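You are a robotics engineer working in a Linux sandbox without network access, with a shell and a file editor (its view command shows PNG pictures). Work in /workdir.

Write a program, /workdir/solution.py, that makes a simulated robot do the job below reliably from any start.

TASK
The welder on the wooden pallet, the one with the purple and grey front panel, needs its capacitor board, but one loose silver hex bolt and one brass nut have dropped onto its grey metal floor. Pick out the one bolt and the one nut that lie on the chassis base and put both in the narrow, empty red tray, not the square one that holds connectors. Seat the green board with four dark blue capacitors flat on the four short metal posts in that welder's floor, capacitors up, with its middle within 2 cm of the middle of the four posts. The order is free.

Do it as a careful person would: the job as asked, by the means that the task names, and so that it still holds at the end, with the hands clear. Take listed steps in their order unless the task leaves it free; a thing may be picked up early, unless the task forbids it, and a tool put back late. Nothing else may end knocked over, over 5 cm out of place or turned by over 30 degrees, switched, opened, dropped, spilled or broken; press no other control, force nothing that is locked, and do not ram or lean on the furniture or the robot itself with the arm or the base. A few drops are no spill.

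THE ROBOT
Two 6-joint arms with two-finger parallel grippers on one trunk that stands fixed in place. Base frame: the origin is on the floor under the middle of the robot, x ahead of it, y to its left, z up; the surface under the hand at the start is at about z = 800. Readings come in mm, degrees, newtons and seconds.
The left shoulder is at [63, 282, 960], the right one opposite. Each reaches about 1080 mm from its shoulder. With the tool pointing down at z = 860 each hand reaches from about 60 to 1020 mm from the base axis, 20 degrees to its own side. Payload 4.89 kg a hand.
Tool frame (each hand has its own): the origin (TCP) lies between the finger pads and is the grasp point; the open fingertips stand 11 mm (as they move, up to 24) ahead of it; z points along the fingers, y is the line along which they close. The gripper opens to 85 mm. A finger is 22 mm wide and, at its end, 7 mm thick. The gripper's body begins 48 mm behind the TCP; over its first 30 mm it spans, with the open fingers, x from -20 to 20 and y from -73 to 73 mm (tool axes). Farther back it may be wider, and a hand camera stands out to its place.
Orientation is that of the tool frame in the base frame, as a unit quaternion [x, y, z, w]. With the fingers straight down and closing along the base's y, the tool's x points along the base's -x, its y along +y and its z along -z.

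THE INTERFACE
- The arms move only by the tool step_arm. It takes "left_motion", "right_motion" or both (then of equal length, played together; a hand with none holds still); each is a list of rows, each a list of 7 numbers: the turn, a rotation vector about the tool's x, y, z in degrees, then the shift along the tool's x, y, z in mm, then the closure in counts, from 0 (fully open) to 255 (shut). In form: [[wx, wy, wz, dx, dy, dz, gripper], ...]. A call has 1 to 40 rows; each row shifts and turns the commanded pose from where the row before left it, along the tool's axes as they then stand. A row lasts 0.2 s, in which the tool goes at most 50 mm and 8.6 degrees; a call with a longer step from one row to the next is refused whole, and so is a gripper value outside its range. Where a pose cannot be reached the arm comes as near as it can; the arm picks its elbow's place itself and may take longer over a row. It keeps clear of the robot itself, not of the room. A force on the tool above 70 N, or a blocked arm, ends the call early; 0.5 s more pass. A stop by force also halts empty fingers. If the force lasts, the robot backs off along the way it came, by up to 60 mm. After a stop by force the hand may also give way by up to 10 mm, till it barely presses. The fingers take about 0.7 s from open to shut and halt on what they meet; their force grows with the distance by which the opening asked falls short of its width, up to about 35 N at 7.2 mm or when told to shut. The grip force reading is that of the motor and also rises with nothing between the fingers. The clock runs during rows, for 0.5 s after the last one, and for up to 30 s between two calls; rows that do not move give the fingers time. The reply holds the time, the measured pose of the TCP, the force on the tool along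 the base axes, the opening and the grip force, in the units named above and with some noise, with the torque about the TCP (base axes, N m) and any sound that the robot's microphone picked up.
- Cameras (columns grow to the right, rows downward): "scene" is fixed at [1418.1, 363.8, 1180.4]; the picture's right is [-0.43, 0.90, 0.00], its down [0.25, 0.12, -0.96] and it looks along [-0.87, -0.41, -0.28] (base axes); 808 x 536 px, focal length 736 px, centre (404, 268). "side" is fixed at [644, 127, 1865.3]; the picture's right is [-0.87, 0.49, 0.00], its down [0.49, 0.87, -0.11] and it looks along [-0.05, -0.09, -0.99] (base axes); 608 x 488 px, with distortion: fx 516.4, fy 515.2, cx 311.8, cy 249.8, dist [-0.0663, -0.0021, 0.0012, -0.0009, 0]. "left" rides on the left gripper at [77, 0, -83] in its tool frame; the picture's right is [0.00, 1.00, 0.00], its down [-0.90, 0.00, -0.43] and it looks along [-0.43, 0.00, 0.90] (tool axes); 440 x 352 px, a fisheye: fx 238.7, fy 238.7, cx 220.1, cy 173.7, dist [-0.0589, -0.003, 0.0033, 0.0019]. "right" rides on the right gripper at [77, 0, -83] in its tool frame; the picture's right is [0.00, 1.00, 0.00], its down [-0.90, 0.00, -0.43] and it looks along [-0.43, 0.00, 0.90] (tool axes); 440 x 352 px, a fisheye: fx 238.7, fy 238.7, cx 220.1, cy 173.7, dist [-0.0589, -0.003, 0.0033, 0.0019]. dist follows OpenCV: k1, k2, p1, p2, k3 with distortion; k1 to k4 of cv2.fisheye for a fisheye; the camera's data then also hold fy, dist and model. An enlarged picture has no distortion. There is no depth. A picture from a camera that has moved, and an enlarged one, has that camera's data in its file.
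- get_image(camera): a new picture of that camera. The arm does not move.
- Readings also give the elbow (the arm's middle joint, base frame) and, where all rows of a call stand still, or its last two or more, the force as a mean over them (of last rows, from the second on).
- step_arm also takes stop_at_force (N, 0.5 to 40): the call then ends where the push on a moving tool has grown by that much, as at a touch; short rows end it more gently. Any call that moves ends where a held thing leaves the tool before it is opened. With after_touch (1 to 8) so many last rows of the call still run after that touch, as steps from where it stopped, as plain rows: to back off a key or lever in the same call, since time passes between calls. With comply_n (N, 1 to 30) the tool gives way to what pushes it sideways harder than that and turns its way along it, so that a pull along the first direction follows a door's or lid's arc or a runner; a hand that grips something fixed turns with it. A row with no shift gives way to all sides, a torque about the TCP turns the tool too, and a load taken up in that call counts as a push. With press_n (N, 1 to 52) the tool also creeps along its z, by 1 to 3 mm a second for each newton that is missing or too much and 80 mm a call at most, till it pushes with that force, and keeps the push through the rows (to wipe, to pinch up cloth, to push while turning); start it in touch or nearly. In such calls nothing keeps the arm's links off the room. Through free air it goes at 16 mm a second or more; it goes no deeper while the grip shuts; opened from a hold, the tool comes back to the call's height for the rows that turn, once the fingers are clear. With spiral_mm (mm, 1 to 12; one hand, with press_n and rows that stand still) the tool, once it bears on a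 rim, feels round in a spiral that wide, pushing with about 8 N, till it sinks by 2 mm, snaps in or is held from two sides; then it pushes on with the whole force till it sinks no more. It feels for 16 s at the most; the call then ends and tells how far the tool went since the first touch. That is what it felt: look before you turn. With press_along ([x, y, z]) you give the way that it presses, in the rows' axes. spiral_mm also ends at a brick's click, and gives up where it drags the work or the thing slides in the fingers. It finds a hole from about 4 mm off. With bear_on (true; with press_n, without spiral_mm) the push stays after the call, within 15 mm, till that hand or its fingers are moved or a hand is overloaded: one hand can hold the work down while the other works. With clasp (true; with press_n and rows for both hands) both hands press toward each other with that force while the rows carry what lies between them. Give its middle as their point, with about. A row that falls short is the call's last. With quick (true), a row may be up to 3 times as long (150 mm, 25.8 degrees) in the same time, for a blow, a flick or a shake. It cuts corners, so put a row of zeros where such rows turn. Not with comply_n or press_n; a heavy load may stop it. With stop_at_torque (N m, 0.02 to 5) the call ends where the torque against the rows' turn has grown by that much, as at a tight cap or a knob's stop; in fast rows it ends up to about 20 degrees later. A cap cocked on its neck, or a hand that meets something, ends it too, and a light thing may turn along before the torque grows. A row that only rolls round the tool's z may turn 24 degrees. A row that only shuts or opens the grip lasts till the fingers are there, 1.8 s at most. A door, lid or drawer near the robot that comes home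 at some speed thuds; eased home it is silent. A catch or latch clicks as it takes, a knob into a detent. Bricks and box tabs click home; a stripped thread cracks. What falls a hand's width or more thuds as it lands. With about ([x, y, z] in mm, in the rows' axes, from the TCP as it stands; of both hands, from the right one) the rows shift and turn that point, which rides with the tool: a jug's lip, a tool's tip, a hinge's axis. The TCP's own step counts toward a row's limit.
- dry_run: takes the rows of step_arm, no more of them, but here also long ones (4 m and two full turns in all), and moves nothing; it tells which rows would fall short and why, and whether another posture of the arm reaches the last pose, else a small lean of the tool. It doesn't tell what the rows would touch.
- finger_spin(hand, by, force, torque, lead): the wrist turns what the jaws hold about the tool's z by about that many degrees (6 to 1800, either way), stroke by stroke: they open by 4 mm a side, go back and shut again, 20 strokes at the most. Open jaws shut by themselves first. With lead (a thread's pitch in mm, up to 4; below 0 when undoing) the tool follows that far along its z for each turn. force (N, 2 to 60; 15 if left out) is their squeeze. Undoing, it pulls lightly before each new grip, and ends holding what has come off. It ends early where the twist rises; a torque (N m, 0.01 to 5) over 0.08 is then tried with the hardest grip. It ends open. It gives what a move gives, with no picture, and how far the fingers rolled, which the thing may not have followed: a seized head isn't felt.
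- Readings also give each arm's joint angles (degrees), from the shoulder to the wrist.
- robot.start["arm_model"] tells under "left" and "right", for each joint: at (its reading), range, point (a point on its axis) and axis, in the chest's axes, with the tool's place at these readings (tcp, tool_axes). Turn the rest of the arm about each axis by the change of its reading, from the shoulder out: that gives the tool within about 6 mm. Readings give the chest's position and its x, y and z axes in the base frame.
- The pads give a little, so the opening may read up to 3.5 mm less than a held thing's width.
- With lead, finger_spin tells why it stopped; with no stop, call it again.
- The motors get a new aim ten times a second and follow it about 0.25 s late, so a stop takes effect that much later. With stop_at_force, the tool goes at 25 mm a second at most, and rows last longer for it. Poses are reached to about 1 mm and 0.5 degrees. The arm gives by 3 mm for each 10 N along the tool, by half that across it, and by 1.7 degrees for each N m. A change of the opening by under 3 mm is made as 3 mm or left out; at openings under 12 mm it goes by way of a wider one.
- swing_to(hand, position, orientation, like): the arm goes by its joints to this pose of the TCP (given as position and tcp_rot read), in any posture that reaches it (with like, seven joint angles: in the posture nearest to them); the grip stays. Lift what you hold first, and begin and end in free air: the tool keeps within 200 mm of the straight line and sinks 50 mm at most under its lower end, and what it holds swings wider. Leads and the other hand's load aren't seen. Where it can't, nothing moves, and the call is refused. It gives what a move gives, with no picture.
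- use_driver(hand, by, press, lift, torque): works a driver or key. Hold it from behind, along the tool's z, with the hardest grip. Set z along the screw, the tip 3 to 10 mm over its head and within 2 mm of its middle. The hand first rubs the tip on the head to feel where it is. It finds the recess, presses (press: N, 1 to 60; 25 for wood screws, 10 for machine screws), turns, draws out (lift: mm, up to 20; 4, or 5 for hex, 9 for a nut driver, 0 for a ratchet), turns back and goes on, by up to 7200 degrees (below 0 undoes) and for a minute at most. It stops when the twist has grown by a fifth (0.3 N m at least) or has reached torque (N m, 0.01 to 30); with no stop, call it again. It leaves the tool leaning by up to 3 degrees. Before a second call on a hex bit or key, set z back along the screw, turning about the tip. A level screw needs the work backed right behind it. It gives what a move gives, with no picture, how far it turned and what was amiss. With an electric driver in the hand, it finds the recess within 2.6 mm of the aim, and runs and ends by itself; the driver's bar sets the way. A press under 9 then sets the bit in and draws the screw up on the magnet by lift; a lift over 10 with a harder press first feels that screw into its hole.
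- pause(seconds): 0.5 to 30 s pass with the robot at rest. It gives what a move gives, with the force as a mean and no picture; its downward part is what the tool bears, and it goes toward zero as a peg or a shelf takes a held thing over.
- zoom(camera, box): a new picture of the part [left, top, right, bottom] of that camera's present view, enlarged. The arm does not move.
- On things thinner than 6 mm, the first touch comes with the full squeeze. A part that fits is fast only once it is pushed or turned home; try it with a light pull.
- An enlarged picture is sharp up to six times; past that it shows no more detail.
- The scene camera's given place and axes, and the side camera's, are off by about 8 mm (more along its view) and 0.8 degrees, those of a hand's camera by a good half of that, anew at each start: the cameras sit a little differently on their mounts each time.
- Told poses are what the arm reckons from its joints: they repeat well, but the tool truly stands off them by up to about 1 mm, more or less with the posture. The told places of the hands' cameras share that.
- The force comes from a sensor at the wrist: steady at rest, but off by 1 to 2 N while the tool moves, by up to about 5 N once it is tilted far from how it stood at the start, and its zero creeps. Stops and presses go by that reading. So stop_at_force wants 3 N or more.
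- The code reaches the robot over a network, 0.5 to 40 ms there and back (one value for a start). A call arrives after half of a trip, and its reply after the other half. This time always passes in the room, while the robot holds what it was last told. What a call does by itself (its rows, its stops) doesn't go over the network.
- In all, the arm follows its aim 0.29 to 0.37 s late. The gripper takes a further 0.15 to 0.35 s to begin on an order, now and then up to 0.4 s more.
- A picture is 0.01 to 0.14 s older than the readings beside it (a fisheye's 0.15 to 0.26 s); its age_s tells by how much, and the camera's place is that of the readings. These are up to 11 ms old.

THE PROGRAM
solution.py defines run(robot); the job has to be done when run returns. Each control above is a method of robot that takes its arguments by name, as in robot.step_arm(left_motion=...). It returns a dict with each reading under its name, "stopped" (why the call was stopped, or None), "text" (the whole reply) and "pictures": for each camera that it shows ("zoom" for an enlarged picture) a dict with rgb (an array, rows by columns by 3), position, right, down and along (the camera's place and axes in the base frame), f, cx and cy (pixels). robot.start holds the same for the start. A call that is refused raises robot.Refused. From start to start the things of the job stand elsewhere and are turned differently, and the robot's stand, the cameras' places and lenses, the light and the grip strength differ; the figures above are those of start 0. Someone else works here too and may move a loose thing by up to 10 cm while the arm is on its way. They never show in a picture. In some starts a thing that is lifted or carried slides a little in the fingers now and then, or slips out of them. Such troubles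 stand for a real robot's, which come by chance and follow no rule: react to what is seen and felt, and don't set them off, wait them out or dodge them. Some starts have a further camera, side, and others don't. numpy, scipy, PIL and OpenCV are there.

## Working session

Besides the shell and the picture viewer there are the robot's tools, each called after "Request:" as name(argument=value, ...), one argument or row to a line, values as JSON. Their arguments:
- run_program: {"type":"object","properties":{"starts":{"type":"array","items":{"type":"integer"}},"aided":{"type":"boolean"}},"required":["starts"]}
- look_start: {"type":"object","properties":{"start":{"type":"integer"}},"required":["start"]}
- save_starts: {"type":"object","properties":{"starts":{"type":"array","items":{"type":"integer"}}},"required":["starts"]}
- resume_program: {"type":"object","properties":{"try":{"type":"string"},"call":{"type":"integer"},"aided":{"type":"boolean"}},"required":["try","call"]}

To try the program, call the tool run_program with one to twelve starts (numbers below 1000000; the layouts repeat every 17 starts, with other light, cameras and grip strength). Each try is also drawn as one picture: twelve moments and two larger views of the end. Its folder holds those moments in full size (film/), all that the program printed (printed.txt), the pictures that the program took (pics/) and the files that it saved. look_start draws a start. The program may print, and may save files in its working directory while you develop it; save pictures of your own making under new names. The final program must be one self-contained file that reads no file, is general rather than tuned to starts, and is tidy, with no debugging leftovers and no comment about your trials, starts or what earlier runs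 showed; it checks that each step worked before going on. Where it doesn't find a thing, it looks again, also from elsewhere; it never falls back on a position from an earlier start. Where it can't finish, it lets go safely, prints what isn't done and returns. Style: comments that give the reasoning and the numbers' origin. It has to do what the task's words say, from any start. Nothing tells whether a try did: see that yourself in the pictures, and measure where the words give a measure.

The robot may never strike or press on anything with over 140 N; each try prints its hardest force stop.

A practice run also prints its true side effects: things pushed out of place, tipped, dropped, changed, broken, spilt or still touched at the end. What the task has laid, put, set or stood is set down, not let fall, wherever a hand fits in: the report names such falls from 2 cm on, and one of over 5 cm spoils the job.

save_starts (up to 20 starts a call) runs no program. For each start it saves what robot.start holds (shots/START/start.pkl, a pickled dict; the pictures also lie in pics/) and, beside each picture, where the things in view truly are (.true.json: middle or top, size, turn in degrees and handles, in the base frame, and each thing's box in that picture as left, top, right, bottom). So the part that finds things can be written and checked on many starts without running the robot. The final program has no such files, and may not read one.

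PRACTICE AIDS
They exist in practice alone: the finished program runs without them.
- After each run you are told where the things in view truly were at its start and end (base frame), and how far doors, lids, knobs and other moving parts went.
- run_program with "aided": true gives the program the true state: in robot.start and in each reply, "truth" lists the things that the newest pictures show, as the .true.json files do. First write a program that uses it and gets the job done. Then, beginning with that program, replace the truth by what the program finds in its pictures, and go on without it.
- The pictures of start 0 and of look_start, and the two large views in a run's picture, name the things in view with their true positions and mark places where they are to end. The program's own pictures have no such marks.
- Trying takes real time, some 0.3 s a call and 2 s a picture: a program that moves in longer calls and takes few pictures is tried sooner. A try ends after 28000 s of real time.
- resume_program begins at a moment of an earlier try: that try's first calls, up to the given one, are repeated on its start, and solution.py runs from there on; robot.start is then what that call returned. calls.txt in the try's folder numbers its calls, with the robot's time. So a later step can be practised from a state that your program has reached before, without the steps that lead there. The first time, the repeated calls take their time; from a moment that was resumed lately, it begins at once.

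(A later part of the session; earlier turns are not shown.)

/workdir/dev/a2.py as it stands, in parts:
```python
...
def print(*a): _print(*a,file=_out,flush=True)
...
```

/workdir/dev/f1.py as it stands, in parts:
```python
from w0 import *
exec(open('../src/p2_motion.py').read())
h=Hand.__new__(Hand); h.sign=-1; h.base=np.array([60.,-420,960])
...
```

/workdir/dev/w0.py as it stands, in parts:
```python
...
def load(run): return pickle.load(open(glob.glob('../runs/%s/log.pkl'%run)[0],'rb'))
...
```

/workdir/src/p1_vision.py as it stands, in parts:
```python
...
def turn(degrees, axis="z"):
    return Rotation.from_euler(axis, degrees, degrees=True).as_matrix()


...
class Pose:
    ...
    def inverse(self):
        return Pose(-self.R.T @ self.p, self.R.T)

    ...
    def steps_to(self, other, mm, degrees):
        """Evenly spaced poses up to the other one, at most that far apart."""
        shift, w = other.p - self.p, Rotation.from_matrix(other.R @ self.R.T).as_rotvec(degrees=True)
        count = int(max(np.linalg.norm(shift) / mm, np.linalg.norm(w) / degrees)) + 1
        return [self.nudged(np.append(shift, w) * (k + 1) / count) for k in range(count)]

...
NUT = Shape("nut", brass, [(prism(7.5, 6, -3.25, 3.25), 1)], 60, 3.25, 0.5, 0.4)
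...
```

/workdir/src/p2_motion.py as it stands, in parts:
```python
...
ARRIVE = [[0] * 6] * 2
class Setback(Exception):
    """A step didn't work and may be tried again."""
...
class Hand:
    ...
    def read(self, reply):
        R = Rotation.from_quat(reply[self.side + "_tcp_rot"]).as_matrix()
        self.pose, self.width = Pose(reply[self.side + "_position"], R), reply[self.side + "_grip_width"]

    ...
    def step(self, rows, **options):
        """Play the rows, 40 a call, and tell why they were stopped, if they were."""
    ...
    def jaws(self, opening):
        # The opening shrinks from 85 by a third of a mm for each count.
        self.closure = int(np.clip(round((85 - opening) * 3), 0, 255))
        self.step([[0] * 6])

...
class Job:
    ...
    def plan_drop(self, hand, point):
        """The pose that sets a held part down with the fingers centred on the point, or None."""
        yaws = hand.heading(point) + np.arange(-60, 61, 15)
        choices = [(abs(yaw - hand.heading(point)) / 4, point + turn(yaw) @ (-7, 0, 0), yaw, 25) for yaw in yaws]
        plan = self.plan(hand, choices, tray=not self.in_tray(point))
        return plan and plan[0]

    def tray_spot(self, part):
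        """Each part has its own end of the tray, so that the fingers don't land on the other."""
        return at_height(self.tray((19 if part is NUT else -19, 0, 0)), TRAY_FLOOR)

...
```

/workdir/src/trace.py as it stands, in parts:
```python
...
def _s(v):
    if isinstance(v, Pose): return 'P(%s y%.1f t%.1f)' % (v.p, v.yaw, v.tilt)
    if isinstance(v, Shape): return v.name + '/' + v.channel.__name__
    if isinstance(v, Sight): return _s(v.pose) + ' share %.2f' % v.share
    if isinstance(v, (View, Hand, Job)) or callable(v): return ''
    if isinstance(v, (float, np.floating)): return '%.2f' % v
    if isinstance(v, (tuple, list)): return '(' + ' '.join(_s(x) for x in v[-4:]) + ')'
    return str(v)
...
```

Request:
run_program(
  starts=[2042,2049,2051,2055,2041,2043,2045,2047],
)

```text
start 2042: the program ran to its end; ended at 316 s after 164 calls; force stops 0; side effects: none; picture: runs/012_start2042/film.png
truly, at the start (base frame, mm): hex bolt middle [897.0, -97.0, 814.0], turned -90.0 degrees; red bolt tray middle [639.0, 416.0, 811.0], turned -155.0 degrees; brass nut middle [906.0, -152.0, 813.0], turned -90.0 degrees; capacitor board middle [505.0, 88.0, 825.0], turned -90.0 degrees; welder chassis board standoffs top [911.0, -116.0, 820.0], turned -86.0 degrees; spare black air screwdriver middle [734.0, 326.0, 821.0], turned 0.0 degrees; left pallet stop middle [809.0, 217.0, 800.0], turned to -0.0 degrees (shut 0.0, open 175.0); sleeved lead connector middle [712.0, 39.0, 803.0], turned 162.0 degrees; red lead middle [789.0, 46.0, 817.0]; fan rotor middle [905.0, 22.0, 923.0], turned to -0.0 degrees (shut 0.0, open 360.0); connector housing middle [678.0, -436.0, 808.0], turned -56.0 degrees; current knob middle [887.0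, -296.0, 960.0], turned to 0.0 degrees (shut -135.0, open 135.0); driver bit middle [794.0, -214.0, 818.0], slid to 0.0 (shut 0.0, open 3.0); sleeved lead middle [797.0, 19.0, 814.0]; current twisted wires middle [920.0, -278.0, 1015.0]; connector housing middle [712.0, -436.0, 808.0], turned 44.0 degrees
truly, at the end (base frame, mm): hex bolt middle [616.0, 431.0, 809.0], turned -76.0 degrees; red bolt tray middle [639.0, 416.0, 811.0], turned -155.0 degrees; brass nut middle [642.0, 394.0, 807.0], turned -42.0 degrees; capacitor board middle [910.0, -116.0, 845.0], turned -87.0 degrees; welder chassis board standoffs top [911.0, -116.0, 820.0], turned -86.0 degrees; hand brush middle [360.0, 770.0, 839.0], turned -86.0 degrees
truly, parts that move: left pallet stop turns from 0 (shut) to 175 (open) degrees: -0 at the start, -0 to -0 on the way, -0 at the end; fan rotor turns from 0 (shut) to 360 (open) degrees: -0 at the start, -0 to -0 on the way, -0 at the end; current knob turns from -135 (shut) to 135 (open) degrees: 0 at the start, 0 to 0 on the way, 0 at the end; driver bit slides from 0 (shut) to 3 (open) mm: 0 at the start, 0 to 0 on the way, 0 at the end; breaker toggle turns from -25 (shut) to 25 (open) degrees: -25 at the start, -25 to -25 on the way, -25 at the end; conveyor roller 10 turns from 0 (shut) to 360 (open) degrees: 0 at the start, 0 to 0 on the way, 0 at the end; conveyor roller 11 turns from 0 (shut) to 360 (open) degrees: 0 at the start, 0 to 0 on the way, 0 at the end; bare chassis fan rotor turns from 0 (shut) to 360 (open) degrees: -0 at the start, -0 to -0 on the way, -0 at the end
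setback: stopped in row 7 (right hand): the held thing left the tool; the commanded pose is now the measured one
nut and bolt are in the tray, the board is seated

start 2049: the program ran to its end; ended at 213 s after 115 calls; force stops 0; side effects: none; picture: runs/012_start2049/film.png
truly, at the start (base frame, mm): hex bolt middle [847.0, -47.0, 814.0], turned -90.0 degrees; red bolt tray middle [445.0, 331.0, 811.0], turned -55.0 degrees; brass nut middle [856.0, -102.0, 813.0], turned -90.0 degrees; capacitor board middle [394.0, -16.0, 825.0], turned -90.0 degrees; welder chassis board standoffs top [861.0, -66.0, 820.0], turned -86.0 degrees; spade terminal middle [658.0, 162.0, 803.0], turned 134.0 degrees; spare black air screwdriver middle [684.0, 376.0, 821.0], turned 0.0 degrees; cable tie clipping middle [730.0, 212.0, 793.0], turned -86.0 degrees; left pallet stop middle [759.0, 267.0, 800.0], turned to -0.0 degrees (shut 0.0, open 175.0); sleeved lead connector middle [662.0, 89.0, 803.0], turned 162.0 degrees; red lead middle [739.0, 96.0, 817.0]; sleeved lead middle [747.0, 69.0, 814.0]; connector housing middle [628.0, -386.0, 808.0], turned -56.0 degrees; current knob middle [837.0, -246.0, 960.0], turned to 0.0 degrees (shut -135.0, open 135.0); fan rotor middle [855.0, 72.0, 923.0], turned to -0.0 degrees (shut 0.0, open 360.0); driver bit middle [744.0, -164.0, 818.0], slid to 0.0 (shut 0.0, open 3.0)
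truly, at the end (base frame, mm): hex bolt middle [419.0, 305.0, 809.0], turned -33.0 degrees; red bolt tray middle [443.0, 329.0, 811.0], turned -56.0 degrees; brass nut middle [452.0, 333.0, 807.0], turned -35.0 degrees; capacitor board middle [860.0, -66.0, 845.0], turned -87.0 degrees; welder chassis board standoffs top [861.0, -66.0, 820.0], turned -86.0 degrees; hand brush middle [310.0, 820.0, 839.0], turned -86.0 degrees; current knob middle [837.0, -246.0, 960.0], turned to 0.0 degrees (shut -135.0, open 135.0); connector housing middle [628.0, -386.0, 808.0], turned -56.0 degrees; current wire connector middle [869.0, -264.0, 1022.0], turned -105.0 degrees; current twisted wires middle [870.0, -228.0, 1015.0]; connector housing middle [662.0, -386.0, 808.0], turned 44.0 degrees; red connector tray middle [645.0, -402.0, 811.0], turned -88.0 degrees; connector housing middle [628.0, -420.0, 808.0], turned -25.0 degrees; driver bit middle [741.0, -166.0, 818.0], slid to 0.0 (shut 0.0, open 3.0); connector housing middle [662.0, -420.0, 808.0], turned -60.0 degrees; lamp twisted wires middle [893.0, -182.0, 1002.0]
truly, parts that move: left pallet stop turns from 0 (shut) to 175 (open) degrees: -0 at the start, -0 to -0 on the way, -0 at the end; current knob turns from -135 (shut) to 135 (open) degrees: 0 at the start, 0 to 0 on the way, 0 at the end; fan rotor turns from 0 (shut) to 360 (open) degrees: -0 at the start, -0 to -0 on the way, -0 at the end; driver bit slides from 0 (shut) to 3 (open) mm: 0 at the start, 0 to 0 on the way, 0 at the end; arc force knob turns from -135 (shut) to 135 (open) degrees: 0 at the start, 0 to 0 on the way, 0 at the end; breaker toggle turns from -25 (shut) to 25 (open) degrees: -25 at the start, -25 to -25 on the way, -25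 at the end
nut and bolt are in the tray, the board is seated

start 2051: the program ran to its end; ended at 231 s after 125 calls; force stops 0; side effects: none; picture: runs/012_start2051/film.png
truly, at the start (base frame, mm): hex bolt middle [897.0, -97.0, 814.0], turned -90.0 degrees; red bolt tray middle [495.0, 188.0, 811.0], turned 66.0 degrees; brass nut middle [906.0, -152.0, 813.0], turned -90.0 degrees; capacitor board middle [491.0, -2.0, 825.0], turned -90.0 degrees; welder chassis board standoffs top [911.0, -116.0, 820.0], turned -86.0 degrees; current knob middle [887.0, -296.0, 960.0], turned to 0.0 degrees (shut -135.0, open 135.0); current wire connector middle [919.0, -314.0, 1022.0], turned -105.0 degrees; current twisted wires middle [920.0, -278.0, 1015.0]; connector housing middle [678.0, -436.0, 808.0], turned -56.0 degrees; driver bit middle [794.0, -214.0, 818.0], slid to 0.0 (shut 0.0, open 3.0); connector housing middle [712.0, -436.0, 808.0], turned 44.0 degrees; red connector tray middle [695.0, -452.0, 811.0], turned -88.0 degrees; lamp twisted wires middle [943.0, -232.0, 1002.0]; arc force twisted wires middle [953.0, -259.0, 1018.0]; connector housing middle [678.0, -470.0, 808.0], turned -25.0 degrees; lamp wire connector middle [944.0, -198.0, 1009.0], turned -113.0 degrees
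truly, at the end (base frame, mm): hex bolt middle [468.0, 184.0, 809.0], turned -41.0 degrees; red bolt tray middle [495.0, 188.0, 811.0], turned 66.0 degrees; brass nut middle [505.0, 174.0, 807.0], turned -44.0 degrees; capacitor board middle [912.0, -115.0, 845.0], turned -86.0 degrees; welder chassis board standoffs top [911.0, -116.0, 820.0], turned -86.0 degrees; hand brush middle [360.0, 770.0, 839.0], turned -86.0 degrees; connector housing middle [678.0, -436.0, 808.0], turned -56.0 degrees
truly, parts that move: current knob turns from -135 (shut) to 135 (open) degrees: 0 at the start, 0 to 0 on the way, 0 at the end; driver bit slides from 0 (shut) to 3 (open) mm: 0 at the start, 0 to 0 on the way, 0 at the end; left pallet stop turns from 0 (shut) to 175 (open) degrees: -0 at the start, -0 to -0 on the way, -0 at the end; fan rotor turns from 0 (shut) to 360 (open) degrees: -0 at the start, -0 to -0 on the way, -0 at the end; arc force knob turns from -135 (shut) to 135 (open) degrees: 0 at the start, 0 to 0 on the way, 0 at the end; breaker toggle turns from -25 (shut) to 25 (open) degrees: -25 at the start, -25 to -25 on the way, -25 at the end
setback: stopped in row 13 (right hand): the held thing left the tool; the commanded pose is now the measured one
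setback: the board isn't where it was
nut and bolt are in the tray, the board is seated

start 2055: the program ran to its end; ended at 215 s after 113 calls; force stops 0; side effects: none; picture: runs/012_start2055/film.png
truly, at the start (base frame, mm): hex bolt middle [847.0, -97.0, 814.0], turned -90.0 degrees; red bolt tray middle [447.0, 314.0, 811.0], turned -53.0 degrees; brass nut middle [856.0, -152.0, 813.0], turned -90.0 degrees; capacitor board middle [350.0, -8.0, 825.0], turned -90.0 degrees; welder chassis board standoffs top [861.0, -116.0, 820.0], turned -86.0 degrees; spade terminal middle [658.0, 112.0, 803.0], turned 134.0 degrees; spare black air screwdriver middle [684.0, 326.0, 821.0], turned 0.0 degrees; sleeved lead connector middle [662.0, 39.0, 803.0], turned 162.0 degrees; left pallet stop middle [759.0, 217.0, 800.0], turned to -0.0 degrees (shut 0.0, open 175.0); current knob middle [837.0, -296.0, 960.0], turned to 0.0 degrees (shut -135.0, open 135.0); current twisted wires middle [870.0, -278.0, 1015.0]; current wire connector middle [869.0, -314.0, 1022.0], turned -105.0 degrees; driver bit middle [744.0, -214.0, 818.0], slid to 0.0 (shut 0.0, open 3.0); red lead middle [739.0, 46.0, 817.0]; lamp wire connector middle [894.0, -198.0, 1009.0], turned -113.0 degrees; screw dish middle [737.0, -136.0, 810.0], turned -90.0 degrees
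truly, at the end (base frame, mm): hex bolt middle [423.0, 291.0, 808.0], turned -35.0 degrees; red bolt tray middle [447.0, 314.0, 811.0], turned -53.0 degrees; brass nut middle [455.0, 319.0, 807.0], turned -34.0 degrees; capacitor board middle [862.0, -116.0, 845.0], turned -86.0 degrees; welder chassis board standoffs top [861.0, -116.0, 820.0], turned -86.0 degrees; hand brush middle [310.0, 770.0, 839.0], turned -86.0 degrees; current knob middle [837.0, -296.0, 960.0], turned to 0.0 degrees (shut -135.0, open 135.0); current twisted wires middle [870.0, -278.0, 1015.0]; current wire connector middle [869.0, -314.0, 1022.0], turned -105.0 degrees; driver bit middle [741.0, -216.0, 818.0], slid to 0.0 (shut 0.0, open 3.0); connector housing middle [628.0, -436.0, 808.0], turned -56.0 degrees; screw dish middle [737.0, -136.0, 810.0], turned -90.0 degrees; lamp wire connector middle [894.0, -198.0, 1009.0], turned -113.0 degrees; lamp twisted wires middle [893.0, -232.0, 1002.0]; connector housing middle [662.0, -436.0, 808.0], turned 44.0 degrees; arc force twisted wires middle [903.0, -259.0, 1018.0]
truly, parts that move: left pallet stop turns from 0 (shut) to 175 (open) degrees: -0 at the start, -0 to -0 on the way, -0 at the end; current knob turns from -135 (shut) to 135 (open) degrees: 0 at the start, 0 to 0 on the way, 0 at the end; driver bit slides from 0 (shut) to 3 (open) mm: 0 at the start, 0 to 0 on the way, 0 at the end; fan rotor turns from 0 (shut) to 360 (open) degrees: -0 at the start, -0 to -0 on the way, -0 at the end; breaker toggle turns from -25 (shut) to 25 (open) degrees: -25 at the start, -25 to -25 on the way, -25 at the end
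nut and bolt are in the tray, the board is seated

start 2041: the program ran to its end; ended at 225 s after 122 calls; force stops 0; side effects: none; picture: runs/012_start2041/film.png
truly, at the start (base frame, mm): hex bolt middle [847.0, -97.0, 814.0], turned -90.0 degrees; red bolt tray middle [568.0, 259.0, 811.0], turned 109.0 degrees; brass nut middle [856.0, -152.0, 813.0], turned -90.0 degrees; capacitor board middle [369.0, -10.0, 825.0], turned -90.0 degrees; welder chassis board standoffs top [861.0, -116.0, 820.0], turned -86.0 degrees; spare black air screwdriver middle [684.0, 326.0, 821.0], turned 0.0 degrees; left pallet stop middle [759.0, 217.0, 800.0], turned to -0.0 degrees (shut 0.0, open 175.0); driver bit middle [744.0, -214.0, 818.0], slid to 0.0 (shut 0.0, open 3.0); spade terminal middle [658.0, 112.0, 803.0], turned 134.0 degrees; screw dish middle [737.0, -136.0, 810.0], turned -90.0 degrees; current knob middle [837.0, -296.0, 960.0], turned to 0.0 degrees (shut -135.0, open 135.0); current twisted wires middle [870.0, -278.0, 1015.0]; sleeved lead connector middle [662.0, 39.0, 803.0], turned 162.0 degrees; current wire connector middle [869.0, -314.0, 1022.0], turned -105.0 degrees; connector housing middle [628.0, -436.0, 808.0], turned -56.0 degrees; lamp wire connector middle [894.0, -198.0, 1009.0], turned -113.0 degrees
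truly, at the end (base frame, mm): hex bolt middle [542.0, 239.0, 809.0], turned -50.0 degrees; red bolt tray middle [568.0, 259.0, 811.0], turned 109.0 degrees; brass nut middle [580.0, 259.0, 807.0], turned -45.0 degrees; capacitor board middle [860.0, -117.0, 845.0], turned -86.0 degrees; welder chassis board standoffs top [861.0, -116.0, 820.0], turned -86.0 degrees; hand brush middle [310.0, 770.0, 839.0], turned -86.0 degrees; current knob middle [837.0, -296.0, 960.0], turned to 0.0 degrees (shut -135.0, open 135.0); current twisted wires middle [870.0, -278.0, 1015.0]; current wire connector middle [869.0, -314.0, 1022.0], turned -105.0 degrees; driver bit middle [741.0, -216.0, 818.0], slid to 0.0 (shut 0.0, open 3.0); connector housing middle [628.0, -436.0, 808.0], turned -56.0 degrees; screw dish middle [737.0, -136.0, 810.0], turned -90.0 degrees; lamp wire connector middle [894.0, -198.0, 1009.0], turned -113.0 degrees; lamp twisted wires middle [893.0, -232.0, 1002.0]; connector housing middle [662.0, -436.0, 808.0], turned 44.0 degrees; arc force twisted wires middle [903.0, -259.0, 1018.0]
truly, parts that move: left pallet stop turns from 0 (shut) to 175 (open) degrees: -0 at the start, -0 to -0 on the way, -0 at the end; driver bit slides from 0 (shut) to 3 (open) mm: 0 at the start, 0 to 0 on the way, 0 at the end; current knob turns from -135 (shut) to 135 (open) degrees: 0 at the start, 0 to 0 on the way, 0 at the end; fan rotor turns from 0 (shut) to 360 (open) degrees: -0 at the start, -0 to -0 on the way, -0 at the end; breaker toggle turns from -25 (shut) to 25 (open) degrees: -25 at the start, -25 to -25 on the way, -25 at the end; arc force knob turns from -135 (shut) to 135 (open) degrees: 0 at the start, 0 to 0 on the way, 0 at the end
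setback: the board isn't where it was
nut and bolt are in the tray, the board is seated

start 2043: the program ran to its end; ended at 197 s after 114 calls; force stops 0; side effects: none; picture: runs/012_start2043/film.png
truly, at the start (base frame, mm): hex bolt middle [897.0, -97.0, 814.0], turned -90.0 degrees; red bolt tray middle [635.0, 13.0, 811.0], turned 84.0 degrees; brass nut middle [906.0, -152.0, 813.0], turned -90.0 degrees; capacitor board middle [454.0, 87.0, 825.0], turned -90.0 degrees; welder chassis board standoffs top [911.0, -116.0, 820.0], turned -86.0 degrees; current knob middle [887.0, -296.0, 960.0], turned to 0.0 degrees (shut -135.0, open 135.0); current wire connector middle [919.0, -314.0, 1022.0], turned -105.0 degrees; current twisted wires middle [920.0, -278.0, 1015.0]; connector housing middle [678.0, -436.0, 808.0], turned -56.0 degrees; connector housing middle [712.0, -436.0, 808.0], turned 44.0 degrees; driver bit middle [794.0, -214.0, 818.0], slid to 0.0 (shut 0.0, open 3.0); red connector tray middle [695.0, -452.0, 811.0], turned -88.0 degrees; connector housing middle [678.0, -470.0, 808.0], turned -25.0 degrees; connector housing middle [712.0, -470.0, 808.0], turned -60.0 degrees; air screwdriver middle [840.0, -331.0, 819.0], turned 23.0 degrees; lamp twisted wires middle [943.0, -232.0, 1002.0]
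truly, at the end (base frame, mm): hex bolt middle [601.0, 8.0, 808.0], turned -57.0 degrees; red bolt tray middle [635.0, 13.0, 811.0], turned 84.0 degrees; brass nut middle [646.0, 7.0, 807.0], turned -62.0 degrees; capacitor board middle [910.0, -116.0, 845.0], turned -86.0 degrees; welder chassis board standoffs top [911.0, -116.0, 820.0], turned -86.0 degrees; hand brush middle [360.0, 770.0, 839.0], turned -86.0 degrees; connector housing middle [678.0, -436.0, 808.0], turned -56.0 degrees
truly, parts that move: current knob turns from -135 (shut) to 135 (open) degrees: 0 at the start, 0 to 0 on the way, 0 at the end; driver bit slides from 0 (shut) to 3 (open) mm: 0 at the start, 0 to 0 on the way, 0 at the end; left pallet stop turns from 0 (shut) to 175 (open) degrees: -0 at the start, -0 to -0 on the way, -0 at the end; fan rotor turns from 0 (shut) to 360 (open) degrees: -0 at the start, -0 to -0 on the way, 0 at the end; arc force knob turns from -135 (shut) to 135 (open) degrees: 0 at the start, 0 to 0 on the way, 0 at the end; breaker toggle turns from -25 (shut) to 25 (open) degrees: -25 at the start, -25 to -25 on the way, -25 at the end
nut and bolt are in the tray, the board is seated

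start 2045: the program ran to its end; ended at 233 s after 123 calls; force stops 0; side effects: none; picture: runs/012_start2045/film.png
truly, at the start (base frame, mm): hex bolt middle [947.0, -97.0, 814.0], turned -90.0 degrees; red bolt tray middle [613.0, 244.0, 811.0], turned 145.0 degrees; brass nut middle [956.0, -152.0, 813.0], turned -90.0 degrees; capacitor board middle [503.0, -40.0, 825.0], turned -90.0 degrees; welder chassis board standoffs top [961.0, -116.0, 820.0], turned -86.0 degrees; connector housing middle [728.0, -436.0, 808.0], turned -56.0 degrees; connector housing middle [762.0, -436.0, 808.0], turned 44.0 degrees; red connector tray middle [745.0, -452.0, 811.0], turned -88.0 degrees; connector housing middle [728.0, -470.0, 808.0], turned -25.0 degrees; connector housing middle [762.0, -470.0, 808.0], turned -60.0 degrees; current knob middle [937.0, -296.0, 960.0], turned to 0.0 degrees (shut -135.0, open 135.0); current wire connector middle [969.0, -314.0, 1022.0], turned -105.0 degrees; current twisted wires middle [970.0, -278.0, 1015.0]; right pallet stop middle [858.0, -417.0, 800.0], turned to -0.0 degrees (shut 0.0, open 175.0); driver direction switch middle [922.0, -377.0, 843.0], turned to 0.0 degrees (shut 0.0, open 90.0); air screwdriver middle [890.0, -331.0, 819.0], turned 23.0 degrees
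truly, at the end (base frame, mm): hex bolt middle [588.0, 216.0, 809.0], turned -46.0 degrees; red bolt tray middle [611.0, 241.0, 811.0], turned 145.0 degrees; brass nut middle [612.0, 247.0, 807.0], turned -46.0 degrees; capacitor board middle [960.0, -116.0, 845.0], turned -86.0 degrees; welder chassis board standoffs top [961.0, -116.0, 820.0], turned -86.0 degrees; hand brush middle [410.0, 770.0, 839.0], turned -86.0 degrees
truly, parts that move: current knob turns from -135 (shut) to 135 (open) degrees: 0 at the start, 0 to 0 on the way, 0 at the end; right pallet stop turns from 0 (shut) to 175 (open) degrees: -0 at the start, -0 to -0 on the way, -0 at the end; driver direction switch turns from 0 (shut) to 90 (open) degrees: 0 at the start, 0 to 0 on the way, 0 at the end; driver bit slides from 0 (shut) to 3 (open) mm: 0 at the start, 0 to 0 on the way, 0 at the end; fan rotor turns from 0 (shut) to 360 (open) degrees: -0 at the start, -0 to -0 on the way, -0 at the end; left pallet stop turns from 0 (shut) to 175 (open) degrees: -0 at the start, -0 to -0 on the way, -0 at the end; breaker toggle turns from -25 (shut) to 25 (open) degrees: -25 at the start, -25 to -25 on the way, -25 at the end
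setback: the board isn't where it was
nut and bolt are in the tray, the board is seated

start 2047: the program ran to its end; ended at 217 s after 112 calls; force stops 0; side effects: none; picture: runs/012_start2047/film.png
truly, at the start (base frame, mm): hex bolt middle [847.0, -147.0, 814.0], turned -90.0 degrees; red bolt tray middle [462.0, 284.0, 811.0], turned -63.0 degrees; brass nut middle [856.0, -202.0, 813.0], turned -90.0 degrees; capacitor board middle [363.0, -111.0, 825.0], turned -90.0 degrees; welder chassis board standoffs top [861.0, -166.0, 820.0], turned -86.0 degrees; current knob middle [837.0, -346.0, 960.0], turned to 0.0 degrees (shut -135.0, open 135.0); current wire connector middle [869.0, -364.0, 1022.0], turned -105.0 degrees; current twisted wires middle [870.0, -328.0, 1015.0]; connector housing middle [628.0, -486.0, 808.0], turned -56.0 degrees; connector housing middle [662.0, -486.0, 808.0], turned 44.0 degrees; driver bit middle [744.0, -264.0, 818.0], slid to 0.0 (shut 0.0, open 3.0); red connector tray middle [645.0, -502.0, 811.0], turned -88.0 degrees; spare black air screwdriver middle [684.0, 276.0, 821.0], turned 0.0 degrees; lamp twisted wires middle [893.0, -282.0, 1002.0]; arc force twisted wires middle [903.0, -309.0, 1018.0]; connector housing middle [628.0, -520.0, 808.0], turned -25.0 degrees
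truly, at the end (base frame, mm): hex bolt middle [436.0, 265.0, 808.0], turned -38.0 degrees; red bolt tray middle [462.0, 284.0, 811.0], turned -63.0 degrees; brass nut middle [472.0, 287.0, 807.0], turned -36.0 degrees; capacitor board middle [861.0, -166.0, 845.0], turned -86.0 degrees; welder chassis board standoffs top [861.0, -166.0, 820.0], turned -86.0 degrees; hand brush middle [310.0, 720.0, 839.0], turned -86.0 degrees; current knob middle [837.0, -346.0, 960.0], turned to 0.0 degrees (shut -135.0, open 135.0); driver bit middle [741.0, -266.0, 818.0], slid to 0.0 (shut 0.0, open 3.0); current twisted wires middle [870.0, -328.0, 1015.0]; screw dish middle [737.0, -186.0, 810.0], turned -90.0 degrees; current wire connector middle [869.0, -364.0, 1022.0], turned -105.0 degrees; index card middle [480.0, 780.0, 801.0], turned -84.0 degrees; lamp wire connector middle [894.0, -248.0, 1009.0], turned -113.0 degrees; lamp twisted wires middle [893.0, -282.0, 1002.0]; sleeved lead connector middle [662.0, -11.0, 803.0], turned 162.0 degrees
truly, parts that move: current knob turns from -135 (shut) to 135 (open) degrees: 0 at the start, 0 to 0 on the way, 0 at the end; driver bit slides from 0 (shut) to 3 (open) mm: 0 at the start, 0 to 0 on the way, 0 at the end; fan rotor turns from 0 (shut) to 360 (open) degrees: -0 at the start, -0 to -0 on the way, -0 at the end; breaker toggle turns from -25 (shut) to 25 (open) degrees: -25 at the start, -25 to -25 on the way, -25 at the end; arc force knob turns from -135 (shut) to 135 (open) degrees: 0 at the start, 0 to 0 on the way, 0 at the end; left pallet stop turns from 0 (shut) to 175 (open) degrees: -0 at the start, -0 to -0 on the way, -0 at the end
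nut and bolt are in the tray, the board is seated
```

```bash
cd /workdir && for s in 2042 2051; do echo == $s; grep -B7 -A14 -m1 "left the tool" runs/012_start$s/trace.txt | cut -c1-150; done; grep -c "leant" runs/012*/trace.txt | tr '\n' ' '; for s in 2049 2045; do grep -A5 "deliver ( bolt" runs/012_start$s/trace.txt | cut -c1-150;  grep -A9 "deliver ( bolt" runs/012_start$s/trace.txt | tail -4| cut -c1-150; done; python3 - <<'EOF'
import pickle
for r in ('009_start13','010_start9','008_start15'):
    o=[]
    for l in pickle.load(open(f'/workdir/runs/{r}/log.pkl','rb')):
        for t in l.get('truth') or []:
            if t['name'] in('driver bit','air screwdriver'): o.append((l['t'],t['name'][:6],t['centre']))
    print(r,o[:7])
EOF
```

```text
== 2042
 236.0      look 32
 236.0      find_board ( P([504.9  87.3 801.4] y0.2 t0.4) 20) -> P([505.3  87.3 800.3] y0.3 t0.2) share 0.91 0.79
 238.4      step r 8 {'stop_at_force': 8} P([517.  109.  841.5] y0.2 t165.1) tipz 828.0 w 85.2 F [0.0, -0.8, -1.8]  
 239.5      look 33
 239.5      find_board ( P([505.3  87.3 800.3] y0.3 t0.2) 20) -> P([505.4  87.1 799.8] y-0.1 t0.4) share 0.97 0.74
 241.8      step r 1  P([517.  108.5 841.4] y0.2 t165.1) tipz 821.3 w 64.8 F [-1.2, -2.1, -0.3]  
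 241.8    > carry_board ( P([505.4  87.1 842. ] y-0.1 t0.0) 10)
 243.6      step r 7  P([516.9 108.8 884.4] y0.3 t164.5) tipz 860.3 w 44.8 F [0.7, -1.1, -1.7] stopped in row 7 (right hand): the held thing left the 
 245.5      step r 6  P([516.7 108.7 883.9] y0.3 t164.5) tipz 857.6 w 0.0 F [0.2, -1.5, -2.3]  
 245.5      !! carry_board Setback('stopped in row 7 (right hand): the held thing left the tool; the commanded pose is now the measured one')
 245.5    !! seat_board Setback('stopped in row 7 (right hand): the held thing left the tool; the commanded pose is now the measured one')
 245.5  > let_go ()
 247.4    step r 6  P([505.1 108.  925.8] y0.3 t164.4) tipz 899.5 w 0.0 F [0.9, -1.1, -1.9]  
 249.1    step r 1  P([505.1 108.  925.7] y0.3 t164.4) tipz 912.1 w 85.2 F [0.7, -1.0, -2.1]  
 249.1  > seat_board ()
 249.1    > locate_board ()
 251.9      step r 11  P([465.8  54.5 952.1] y41.6 t175.1) tipz 940.2 w 85.2 F [0.4, -0.2, -1.2]  
 251.9      look 34
 251.9      find_board ( P([505.5  87.6 800. ] y-0.0 t0.0) 110) -> P([512.3  87.4 801.3] y-1.9 t0.2) share 0.86 0.89
 251.9    is_seated () -> False 
 251.9    > take_board ()
 255.0      step r 11  P([502.3 108.7 924.9] y-1.9 t165.1) tipz 911.4 w 85.2 F [0.7, -1.6, -1.9]  
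== 2051
 155.9      find_board ( P([490.5  -2.3 800.5] y0.1 t0.3) 20) -> P([490.6  -2.  800.2] y0.2 t0.2) share 0.92 0.66
 157.9      step r 1  P([502.8  19.3 841.4] y-0.0 t165.6) tipz 821.5 w 65.2 F [0.4, 1.3, -0.2]  
 157.9    > carry_board ( P([490.6  -2.  842. ] y0.2 t0.0) 10)
 160.0      step r 7  P([502.8  18.1 883.3] y-0.0 t165.5) tipz 863.3 w 65.2 F [-0.5, 0.3, -2.9]  
 160.0    look 26
 160.0    find_board ( P([490.7  -3.2 842.1] y0.2 t0.1) 20) -> P([490.4  -3.5 842.2] y0.2 t0.2) share 0.96 0.78
 160.0    > carry_board ( P([ 690.4 -131.1  842. ] y4.0 t0.0) 20)
 163.3      step r 14  P([ 701.2 -106.8  883. ] y3.9 t165.8) tipz 856.6 w 14.8 F [-0.7, 1.2, -0.3] stopped in row 13 (right hand): the held thing left
 165.2      step r 6  P([ 701.4 -106.9  883.1] y3.9 t165.8) tipz 856.9 w 0.0 F [-0.5, 0.9, -0.5]  
 165.2      !! carry_board Setback('stopped in row 13 (right hand): the held thing left the tool; the commanded pose is now the measured one')
 165.2    !! seat_board Setback('stopped in row 13 (right hand): the held thing left the tool; the commanded pose is now the measured one')
 165.2  > let_go ()
 167.1    step r 6  P([ 690.3 -107.4  925.2] y3.9 t165.8) tipz 899.0 w 0.0 F [0.3, 0.7, -0.4]  
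 168.8    step r 1  P([ 690.3 -107.4  925.2] y3.9 t165.8) tipz 911.9 w 85.3 F [0.4, 0.6, -0.5]  
 168.8  > seat_board ()
 168.8    > locate_board ()
 170.8      step r 7  P([ 646.4 -140.7  945.9] y18.0 t175.0) tipz 934.0 w 85.3 F [0.9, 0.6, -0.3]  
 170.8      look 27
 170.8      find_board ( P([ 690.4 -129.   800. ] y4.2 t0.0) 110) -> P([635.2 -96.  800.8] y0.6 t0.7) share 0.84 1.01
 170.8    is_seated () -> False 
 170.8    > take_board ()
 173.1      step r 7  P([623.5 -76.  924.6] y0.3 t164.7) tipz 911.1 w 85.3 F [-0.2, -0.1, -0.3]  
runs/012_start2041/trace.txt:0 runs/012_start2042/trace.txt:0 runs/012_start2043/trace.txt:0 runs/012_start2045/trace.txt:0 runs/012_start2047/trace.txt:0 runs/012_start2049/trace.txt:0 runs/012_start2051/trace.txt:0 runs/012_start2055/trace.txt:0  121.1  > deliver ( bolt/shine)
 129.2    step r 37  P([426.3 315.8 871.1] y56.4 t169.9) tipz 845.1 w 13.0 F [0.1, -0.6, -0.5]  
 130.4    step r 3  P([425.7 314.8 868.2] y56.4 t169.9) tipz 842.2 w 13.0 F [0.0, 0.2, 0.0]  
 130.4    look 20
 130.4    find_shape ( narrow tray/red [443. 329. 800.] 120) -> (0.94 P([445. 329. 822.] y32.5 t0.0)) 0.67 0.68
 130.4  > let_go ()
 136.7    step r 32 {'stop_at_force': 4.5} P([424.8 313.8 830.1] y56.4 t169.9) tipz 804.1 w 13.0 F [0.0, 0.2, 0.7] stopped in row 27 (right hand): the
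 139.0    step r 1  P([424.9 313.8 830.1] y56.4 t169.9) tipz 804.5 w 25.2 F [-0.1, 0.2, 0.3]  
 141.8    step r 11  P([415.8 300.  924.5] y56.4 t169.9) tipz 898.9 w 25.2 F [0.0, -0.5, -0.5]  
 143.6    step r 1  P([415.7 300.  924.4] y56.4 t169.9) tipz 911.7 w 85.3 F [-0.2, -0.4, -0.4]  
 144.5  > deliver ( bolt/shine)
 151.6    step r 32  P([594.9 223.6 869.4] y43.2 t169.9) tipz 843.4 w 12.7 F [-0.4, -1.1, 0.4]  
 151.6    look 24
 151.6    find_shape ( narrow tray/red [609. 242. 800.] 120) -> (0.87 P([611. 243. 822.] y57.5 t0.0)) 0.62 0.63
 151.6  > let_go ()
 158.4    step r 33 {'stop_at_force': 4.5} P([594.6 222.9 830.5] y43.0 t169.9) tipz 804.5 w 12.7 F [-1.1, -1.6, 0.4] stopped in row 30 (right hand): t
 160.7    step r 1  P([594.7 222.9 830.5] y43.0 t169.9) tipz 804.8 w 24.5 F [-1.2, -1.9, -0.3]  
 163.3    step r 10  P([582.8 210.8 924.8] y43.0 t169.9) tipz 899.1 w 24.5 F [-1.2, -1.2, -0.2]  
 165.2    step r 1  P([582.8 210.8 924.8] y43.0 t169.9) tipz 911.8 w 84.7 F [-1.5, -1.3, -0.4]  
 165.2  > locate_part ( bolt/shine)
009_start13 [(15.7, 'driver', [744.0, -164.0, 818.0]), (19.5, 'driver', [744.0, -164.0, 818.0]), (23.3, 'driver', [744.0, -164.0, 818.0]), (27.1, 'driver', [744.0, -164.0, 818.0]), (37.5, 'driver', [744.0, -164.0, 818.0]), (52.9, 'driver', [744.0, -164.0, 818.0]), (54.8, 'driver', [744.0, -164.0, 818.0])]
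010_start9 [(14.9, 'driver', [744.0, -164.0, 818.0]), (18.7, 'driver', [744.0, -164.0, 818.0]), (22.4, 'driver', [744.0, -164.0, 818.0]), (26.1, 'driver', [744.0, -164.0, 818.0]), (51.0, 'driver', [744.0, -164.0, 818.0]), (52.6, 'driver', [744.0, -164.0, 818.0]), (72.4, 'driver', [744.0, -164.0, 818.0])]
008_start15 []
```

```bash
cd /workdir/src && python3 - <<'EOF'
s=open('p2_motion.py').read()
def rep(a,b):
    global s
    assert s.count(a)==1,(s.count(a),a)
    s=s.replace(a,b)
rep("point + turn(yaw) @ (-7, 0, 0), yaw, 25)","point, yaw, 25)")
rep("sets a held part down with the fingers centred on the point","sets a held part down on the point")
rep("(19 if part is NUT else -19, 0, 0)","(18 if part is NUT else -18, 0, 0)")
open('p2_motion.py','w').write(s)
EOF
cat > exp4.py <<'EOF'

# ---- experiment: the board is let fall at given places of the way in; parts are skipped unless needed
_XS = {861: [-190, -130, -70], 911: [-160, -100, -40], 961: [-175, -115, -20]}
_cb0, _move0 = Job.carry_board, Hand.move
_job, _xs = [None], [None]
def _cb(self, place, mm):
    if _xs[0] is None: _xs[0] = list(_XS[min(_XS, key=lambda x: abs(x - self.welder.p[0]))])
    _job[0] = self
    try: _cb0(self, place, mm)
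    finally: _job[0] = None
def _move(self, *way, mm=35):
    j = _job[0]
    if j is None or not _xs[0]: return _move0(self, *way, mm=mm)
    hold = self.pose.inverse() * j.board
    xs = lambda pose: j.welder.inverse()((pose * hold).p)[0]
    a, b = xs(self.pose), xs(way[-1])
    while _xs[0] and _xs[0][0] < a + 5 and b > a + 30: _xs[0].pop(0)
    if not _xs[0] or not a < _xs[0][0] < b: return _move0(self, *way, mm=mm)
    x = _xs[0].pop(0)
    steps = self.pose.steps_to(way[-1], 4, 7)
    _move0(self, min(steps, key=lambda p: abs(xs(p) - x)), mm=mm)
    self.jaws(self.width + 5); self.step(ARRIVE); self.jaws(0)
    print('let fall at', x, 'width then', self.width)
    raise Setback('simulated slip')
_tb0 = Job.take_board
def _tb(self):
    print('take board at', _s(self.welder.inverse() * self.board)); _tb0(self)
Job.carry_board, Hand.move, Job.take_board = _cb, _move, _tb
EOF
cat p1_vision.py p2_motion.py trace.py exp4.py > ../solution.py
```

```text
(no output)
```

Request:
run_program(
  starts=[9,16,5],
  aided=true,
)

```text
start 9: the program ran to its end; ended at 304 s after 174 calls; force stops 0; side effects: none; picture: runs/013_start9/film.png
truly, at the start (base frame, mm): hex bolt middle [847.0, -47.0, 814.0], turned -90.0 degrees; red bolt tray middle [445.0, 331.0, 811.0], turned -55.0 degrees; brass nut middle [856.0, -102.0, 813.0], turned -90.0 degrees; capacitor board middle [394.0, -16.0, 825.0], turned -90.0 degrees; welder chassis board standoffs top [861.0, -66.0, 820.0], turned -86.0 degrees; connector housing middle [628.0, -386.0, 808.0], turned -56.0 degrees; connector housing middle [662.0, -386.0, 808.0], turned 44.0 degrees; sleeved lead connector middle [662.0, 89.0, 803.0], turned 162.0 degrees; red connector tray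 middle [645.0, -402.0, 811.0], turned -88.0 degrees; driver bit middle [744.0, -164.0, 818.0], slid to 0.0 (shut 0.0, open 3.0); current knob middle [837.0, -246.0, 960.0], turned to 0.0 degrees (shut -135.0, open 135.0); connector housing middle [628.0, -420.0, 808.0], turned -25.0 degrees; connector housing middle [662.0, -420.0, 808.0], turned -60.0 degrees; current wire connector middle [869.0, -264.0, 1022.0], turned -105.0 degrees; current twisted wires middle [870.0, -228.0, 1015.0]; red lead middle [739.0, 96.0, 817.0]
truly, at the end (base frame, mm): hex bolt middle [423.0, 312.0, 808.0], turned -33.0 degrees; red bolt tray middle [445.0, 331.0, 811.0], turned -55.0 degrees; brass nut middle [457.0, 339.0, 807.0], turned -34.0 degrees; capacitor board middle [860.0, -66.0, 845.0], turned -86.0 degrees; welder chassis board standoffs top [861.0, -66.0, 820.0], turned -86.0 degrees; hand brush middle [310.0, 820.0, 839.0], turned -86.0 degrees; current knob middle [837.0, -246.0, 960.0], turned to 0.0 degrees (shut -135.0, open 135.0); connector housing middle [628.0, -386.0, 808.0], turned -56.0 degrees; current wire connector middle [869.0, -264.0, 1022.0], turned -105.0 degrees; current twisted wires middle [870.0, -228.0, 1015.0]; connector housing middle [662.0, -386.0, 808.0], turned 44.0 degrees; red connector tray middle [645.0, -402.0, 811.0], turned -88.0 degrees; connector housing middle [628.0, -420.0, 808.0], turned -25.0 degrees; driver bit middle [741.0, -166.0, 818.0], slid to 0.0 (shut 0.0, open 3.0); connector housing middle [662.0, -420.0, 808.0], turned -60.0 degrees; lamp twisted wires middle [893.0, -182.0, 1002.0]
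truly, parts that move: driver bit slides from 0 (shut) to 3 (open) mm: 0 at the start, 0 to 0 on the way, 0 at the end; current knob turns from -135 (shut) to 135 (open) degrees: 0 at the start, 0 to 0 on the way, 0 at the end; arc force knob turns from -135 (shut) to 135 (open) degrees: 0 at the start, 0 to 0 on the way, 0 at the end; fan rotor turns from 0 (shut) to 360 (open) degrees: -0 at the start, -0 to -0 on the way, -0 at the end; left pallet stop turns from 0 (shut) to 175 (open) degrees: -0 at the start, -0 to -0 on the way, -0 at the end; breaker toggle turns from -25 (shut) to 25 (open) degrees: -25 at the start, -25 to -25 on the way, -25 at the end
take board at P([-462.6   81.7  -19.5] y-3.6 t0.4)
let fall at -190 width then 25.9
setback: simulated slip
take board at P([-187.    15.7   -3.3] y13.9 t11.8)
let fall at -130 width then 0.0
setback: simulated slip
setback: stopped in row 4 (right hand): the held thing left the tool; the commanded pose is now the measured one
take board at P([-132.8   22.8   -1.4] y5.0 t16.0)
let fall at -70 width then 62.9
setback: simulated slip
take board at P([-63.9  11.3   0.2] y3.2 t0.2)
nut and bolt are in the tray, the board is seated

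start 16: the program ran to its end; ended at 290 s after 176 calls; force stops 0; side effects: none; picture: runs/013_start16/film.png
truly, at the start (base frame, mm): hex bolt middle [897.0, -97.0, 814.0], turned -90.0 degrees; red bolt tray middle [592.0, 320.0, 811.0], turned -153.0 degrees; brass nut middle [906.0, -152.0, 813.0], turned -90.0 degrees; capacitor board middle [522.0, -57.0, 825.0], turned -90.0 degrees; welder chassis board standoffs top [911.0, -116.0, 820.0], turned -86.0 degrees; driver bit middle [794.0, -214.0, 818.0], slid to 0.0 (shut 0.0, open 3.0); spade terminal middle [708.0, 112.0, 803.0], turned 134.0 degrees; connector housing middle [678.0, -436.0, 808.0], turned -56.0 degrees; screw dish middle [787.0, -136.0, 810.0], turned -90.0 degrees; spare black air screwdriver middle [734.0, 326.0, 821.0], turned 0.0 degrees; current knob middle [887.0, -296.0, 960.0], turned to 0.0 degrees (shut -135.0, open 135.0); connector housing middle [712.0, -436.0, 808.0], turned 44.0 degrees; red connector tray middle [695.0, -452.0, 811.0], turned -88.0 degrees; sleeved lead connector middle [712.0, 39.0, 803.0], turned 162.0 degrees; connector housing middle [678.0, -470.0, 808.0], turned -25.0 degrees; current twisted wires middle [920.0, -278.0, 1015.0]
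truly, at the end (base frame, mm): hex bolt middle [578.0, 333.0, 809.0], turned -40.0 degrees; red bolt tray middle [592.0, 320.0, 811.0], turned -153.0 degrees; brass nut middle [597.0, 303.0, 807.0], turned -44.0 degrees; capacitor board middle [912.0, -115.0, 845.0], turned -86.0 degrees; welder chassis board standoffs top [911.0, -116.0, 820.0], turned -86.0 degrees; hand brush middle [360.0, 770.0, 839.0], turned -86.0 degrees; connector housing middle [678.0, -436.0, 808.0], turned -56.0 degrees
truly, parts that move: driver bit slides from 0 (shut) to 3 (open) mm: 0 at the start, 0 to 0 on the way, 0 at the end; current knob turns from -135 (shut) to 135 (open) degrees: 0 at the start, 0 to 0 on the way, 0 at the end; fan rotor turns from 0 (shut) to 360 (open) degrees: -0 at the start, -0 to -0 on the way, -0 at the end; breaker toggle turns from -25 (shut) to 25 (open) degrees: -25 at the start, -25 to -25 on the way, -25 at the end; left pallet stop turns from 0 (shut) to 175 (open) degrees: -0 at the start, -0 to -0 on the way, -0 at the end; arc force knob turns from -135 (shut) to 135 (open) degrees: 0 at the start, 0 to 0 on the way, 0 at the end
take board at P([-384.3   85.5  -18.7] y-3.7 t0.4)
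let fall at -160 width then 64.5
setback: simulated slip
take board at P([-150.3    1.7    1.5] y6.2 t0.3)
let fall at -100 width then 62.9
setback: simulated slip
take board at P([-95.3   0.8   1.2] y4.0 t0.1)
let fall at -40 width then 64.0
setback: simulated slip
take board at P([-33.9   0.9  -0.3] y-2.9 t9.2)
nut and bolt are in the tray, the board is seated

start 5: the program ran to its end; ended at 306 s after 175 calls; force stops 0; side effects: none; picture: runs/013_start5/film.png
truly, at the start (base frame, mm): hex bolt middle [947.0, -97.0, 814.0], turned -90.0 degrees; red bolt tray middle [613.0, 244.0, 811.0], turned 145.0 degrees; brass nut middle [956.0, -152.0, 813.0], turned -90.0 degrees; capacitor board middle [503.0, -40.0, 825.0], turned -90.0 degrees; welder chassis board standoffs top [961.0, -116.0, 820.0], turned -86.0 degrees; connector housing middle [728.0, -436.0, 808.0], turned -56.0 degrees; connector housing middle [762.0, -436.0, 808.0], turned 44.0 degrees; red connector tray middle [745.0, -452.0, 811.0], turned -88.0 degrees; connector housing middle [728.0, -470.0, 808.0], turned -25.0 degrees; connector housing middle [762.0, -470.0, 808.0], turned -60.0 degrees; current wire connector middle [969.0, -314.0, 1022.0], turned -105.0 degrees; current twisted wires middle [970.0, -278.0, 1015.0]; driver bit middle [844.0, -214.0, 818.0], slid to 0.0 (shut 0.0, open 3.0); air screwdriver middle [890.0, -331.0, 819.0], turned 23.0 degrees; right pallet stop middle [858.0, -417.0, 800.0], turned to -0.0 degrees (shut 0.0, open 175.0); driver direction switch middle [922.0, -377.0, 843.0], turned to 0.0 degrees (shut 0.0, open 90.0)
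truly, at the end (base frame, mm): hex bolt middle [596.0, 222.0, 808.0], turned -49.0 degrees; red bolt tray middle [613.0, 244.0, 811.0], turned 145.0 degrees; brass nut middle [622.0, 257.0, 807.0], turned -46.0 degrees; capacitor board middle [960.0, -116.0, 845.0], turned -86.0 degrees; welder chassis board standoffs top [962.0, -116.0, 820.0], turned -86.0 degrees; hand brush middle [410.0, 770.0, 839.0], turned -86.0 degrees
truly, parts that move: driver bit slides from 0 (shut) to 3 (open) mm: 0 at the start, 0 to 0 on the way, 0 at the end; right pallet stop turns from 0 (shut) to 175 (open) degrees: -0 at the start, -0 to -0 on the way, -0 at the end; driver direction switch turns from 0 (shut) to 90 (open) degrees: 0 at the start, 0 to 0 on the way, 0 at the end; left pallet stop turns from 0 (shut) to 175 (open) degrees: -0 at the start, -0 to -0 on the way, -0 at the end; fan rotor turns from 0 (shut) to 360 (open) degrees: -0 at the start, -0 to -0 on the way, 0 at the end; arc force knob turns from -135 (shut) to 135 (open) degrees: 0 at the start, 0 to 0 on the way, 0 at the end; breaker toggle turns from -25 (shut) to 25 (open) degrees: -25 at the start, -25 to -25 on the way, -25 at the end
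take board at P([-452.   106.8  -19.1] y-4.1 t0.2)
let fall at -175 width then 20.5
setback: simulated slip
take board at P([-169.    17.3    1.2] y14.4 t18.4)
let fall at -115 width then 0.0
setback: simulated slip
setback: stopped in row 4 (right hand): the held thing left the tool; the commanded pose is now the measured one
take board at P([-121.7   25.    -0.2] y-7.9 t16.8)
let fall at -20 width then 64.0
setback: simulated slip
take board at P([-14.9   4.4  -3.1] y-3.9 t7.0)
nut and bolt are in the tray, the board is seated
```

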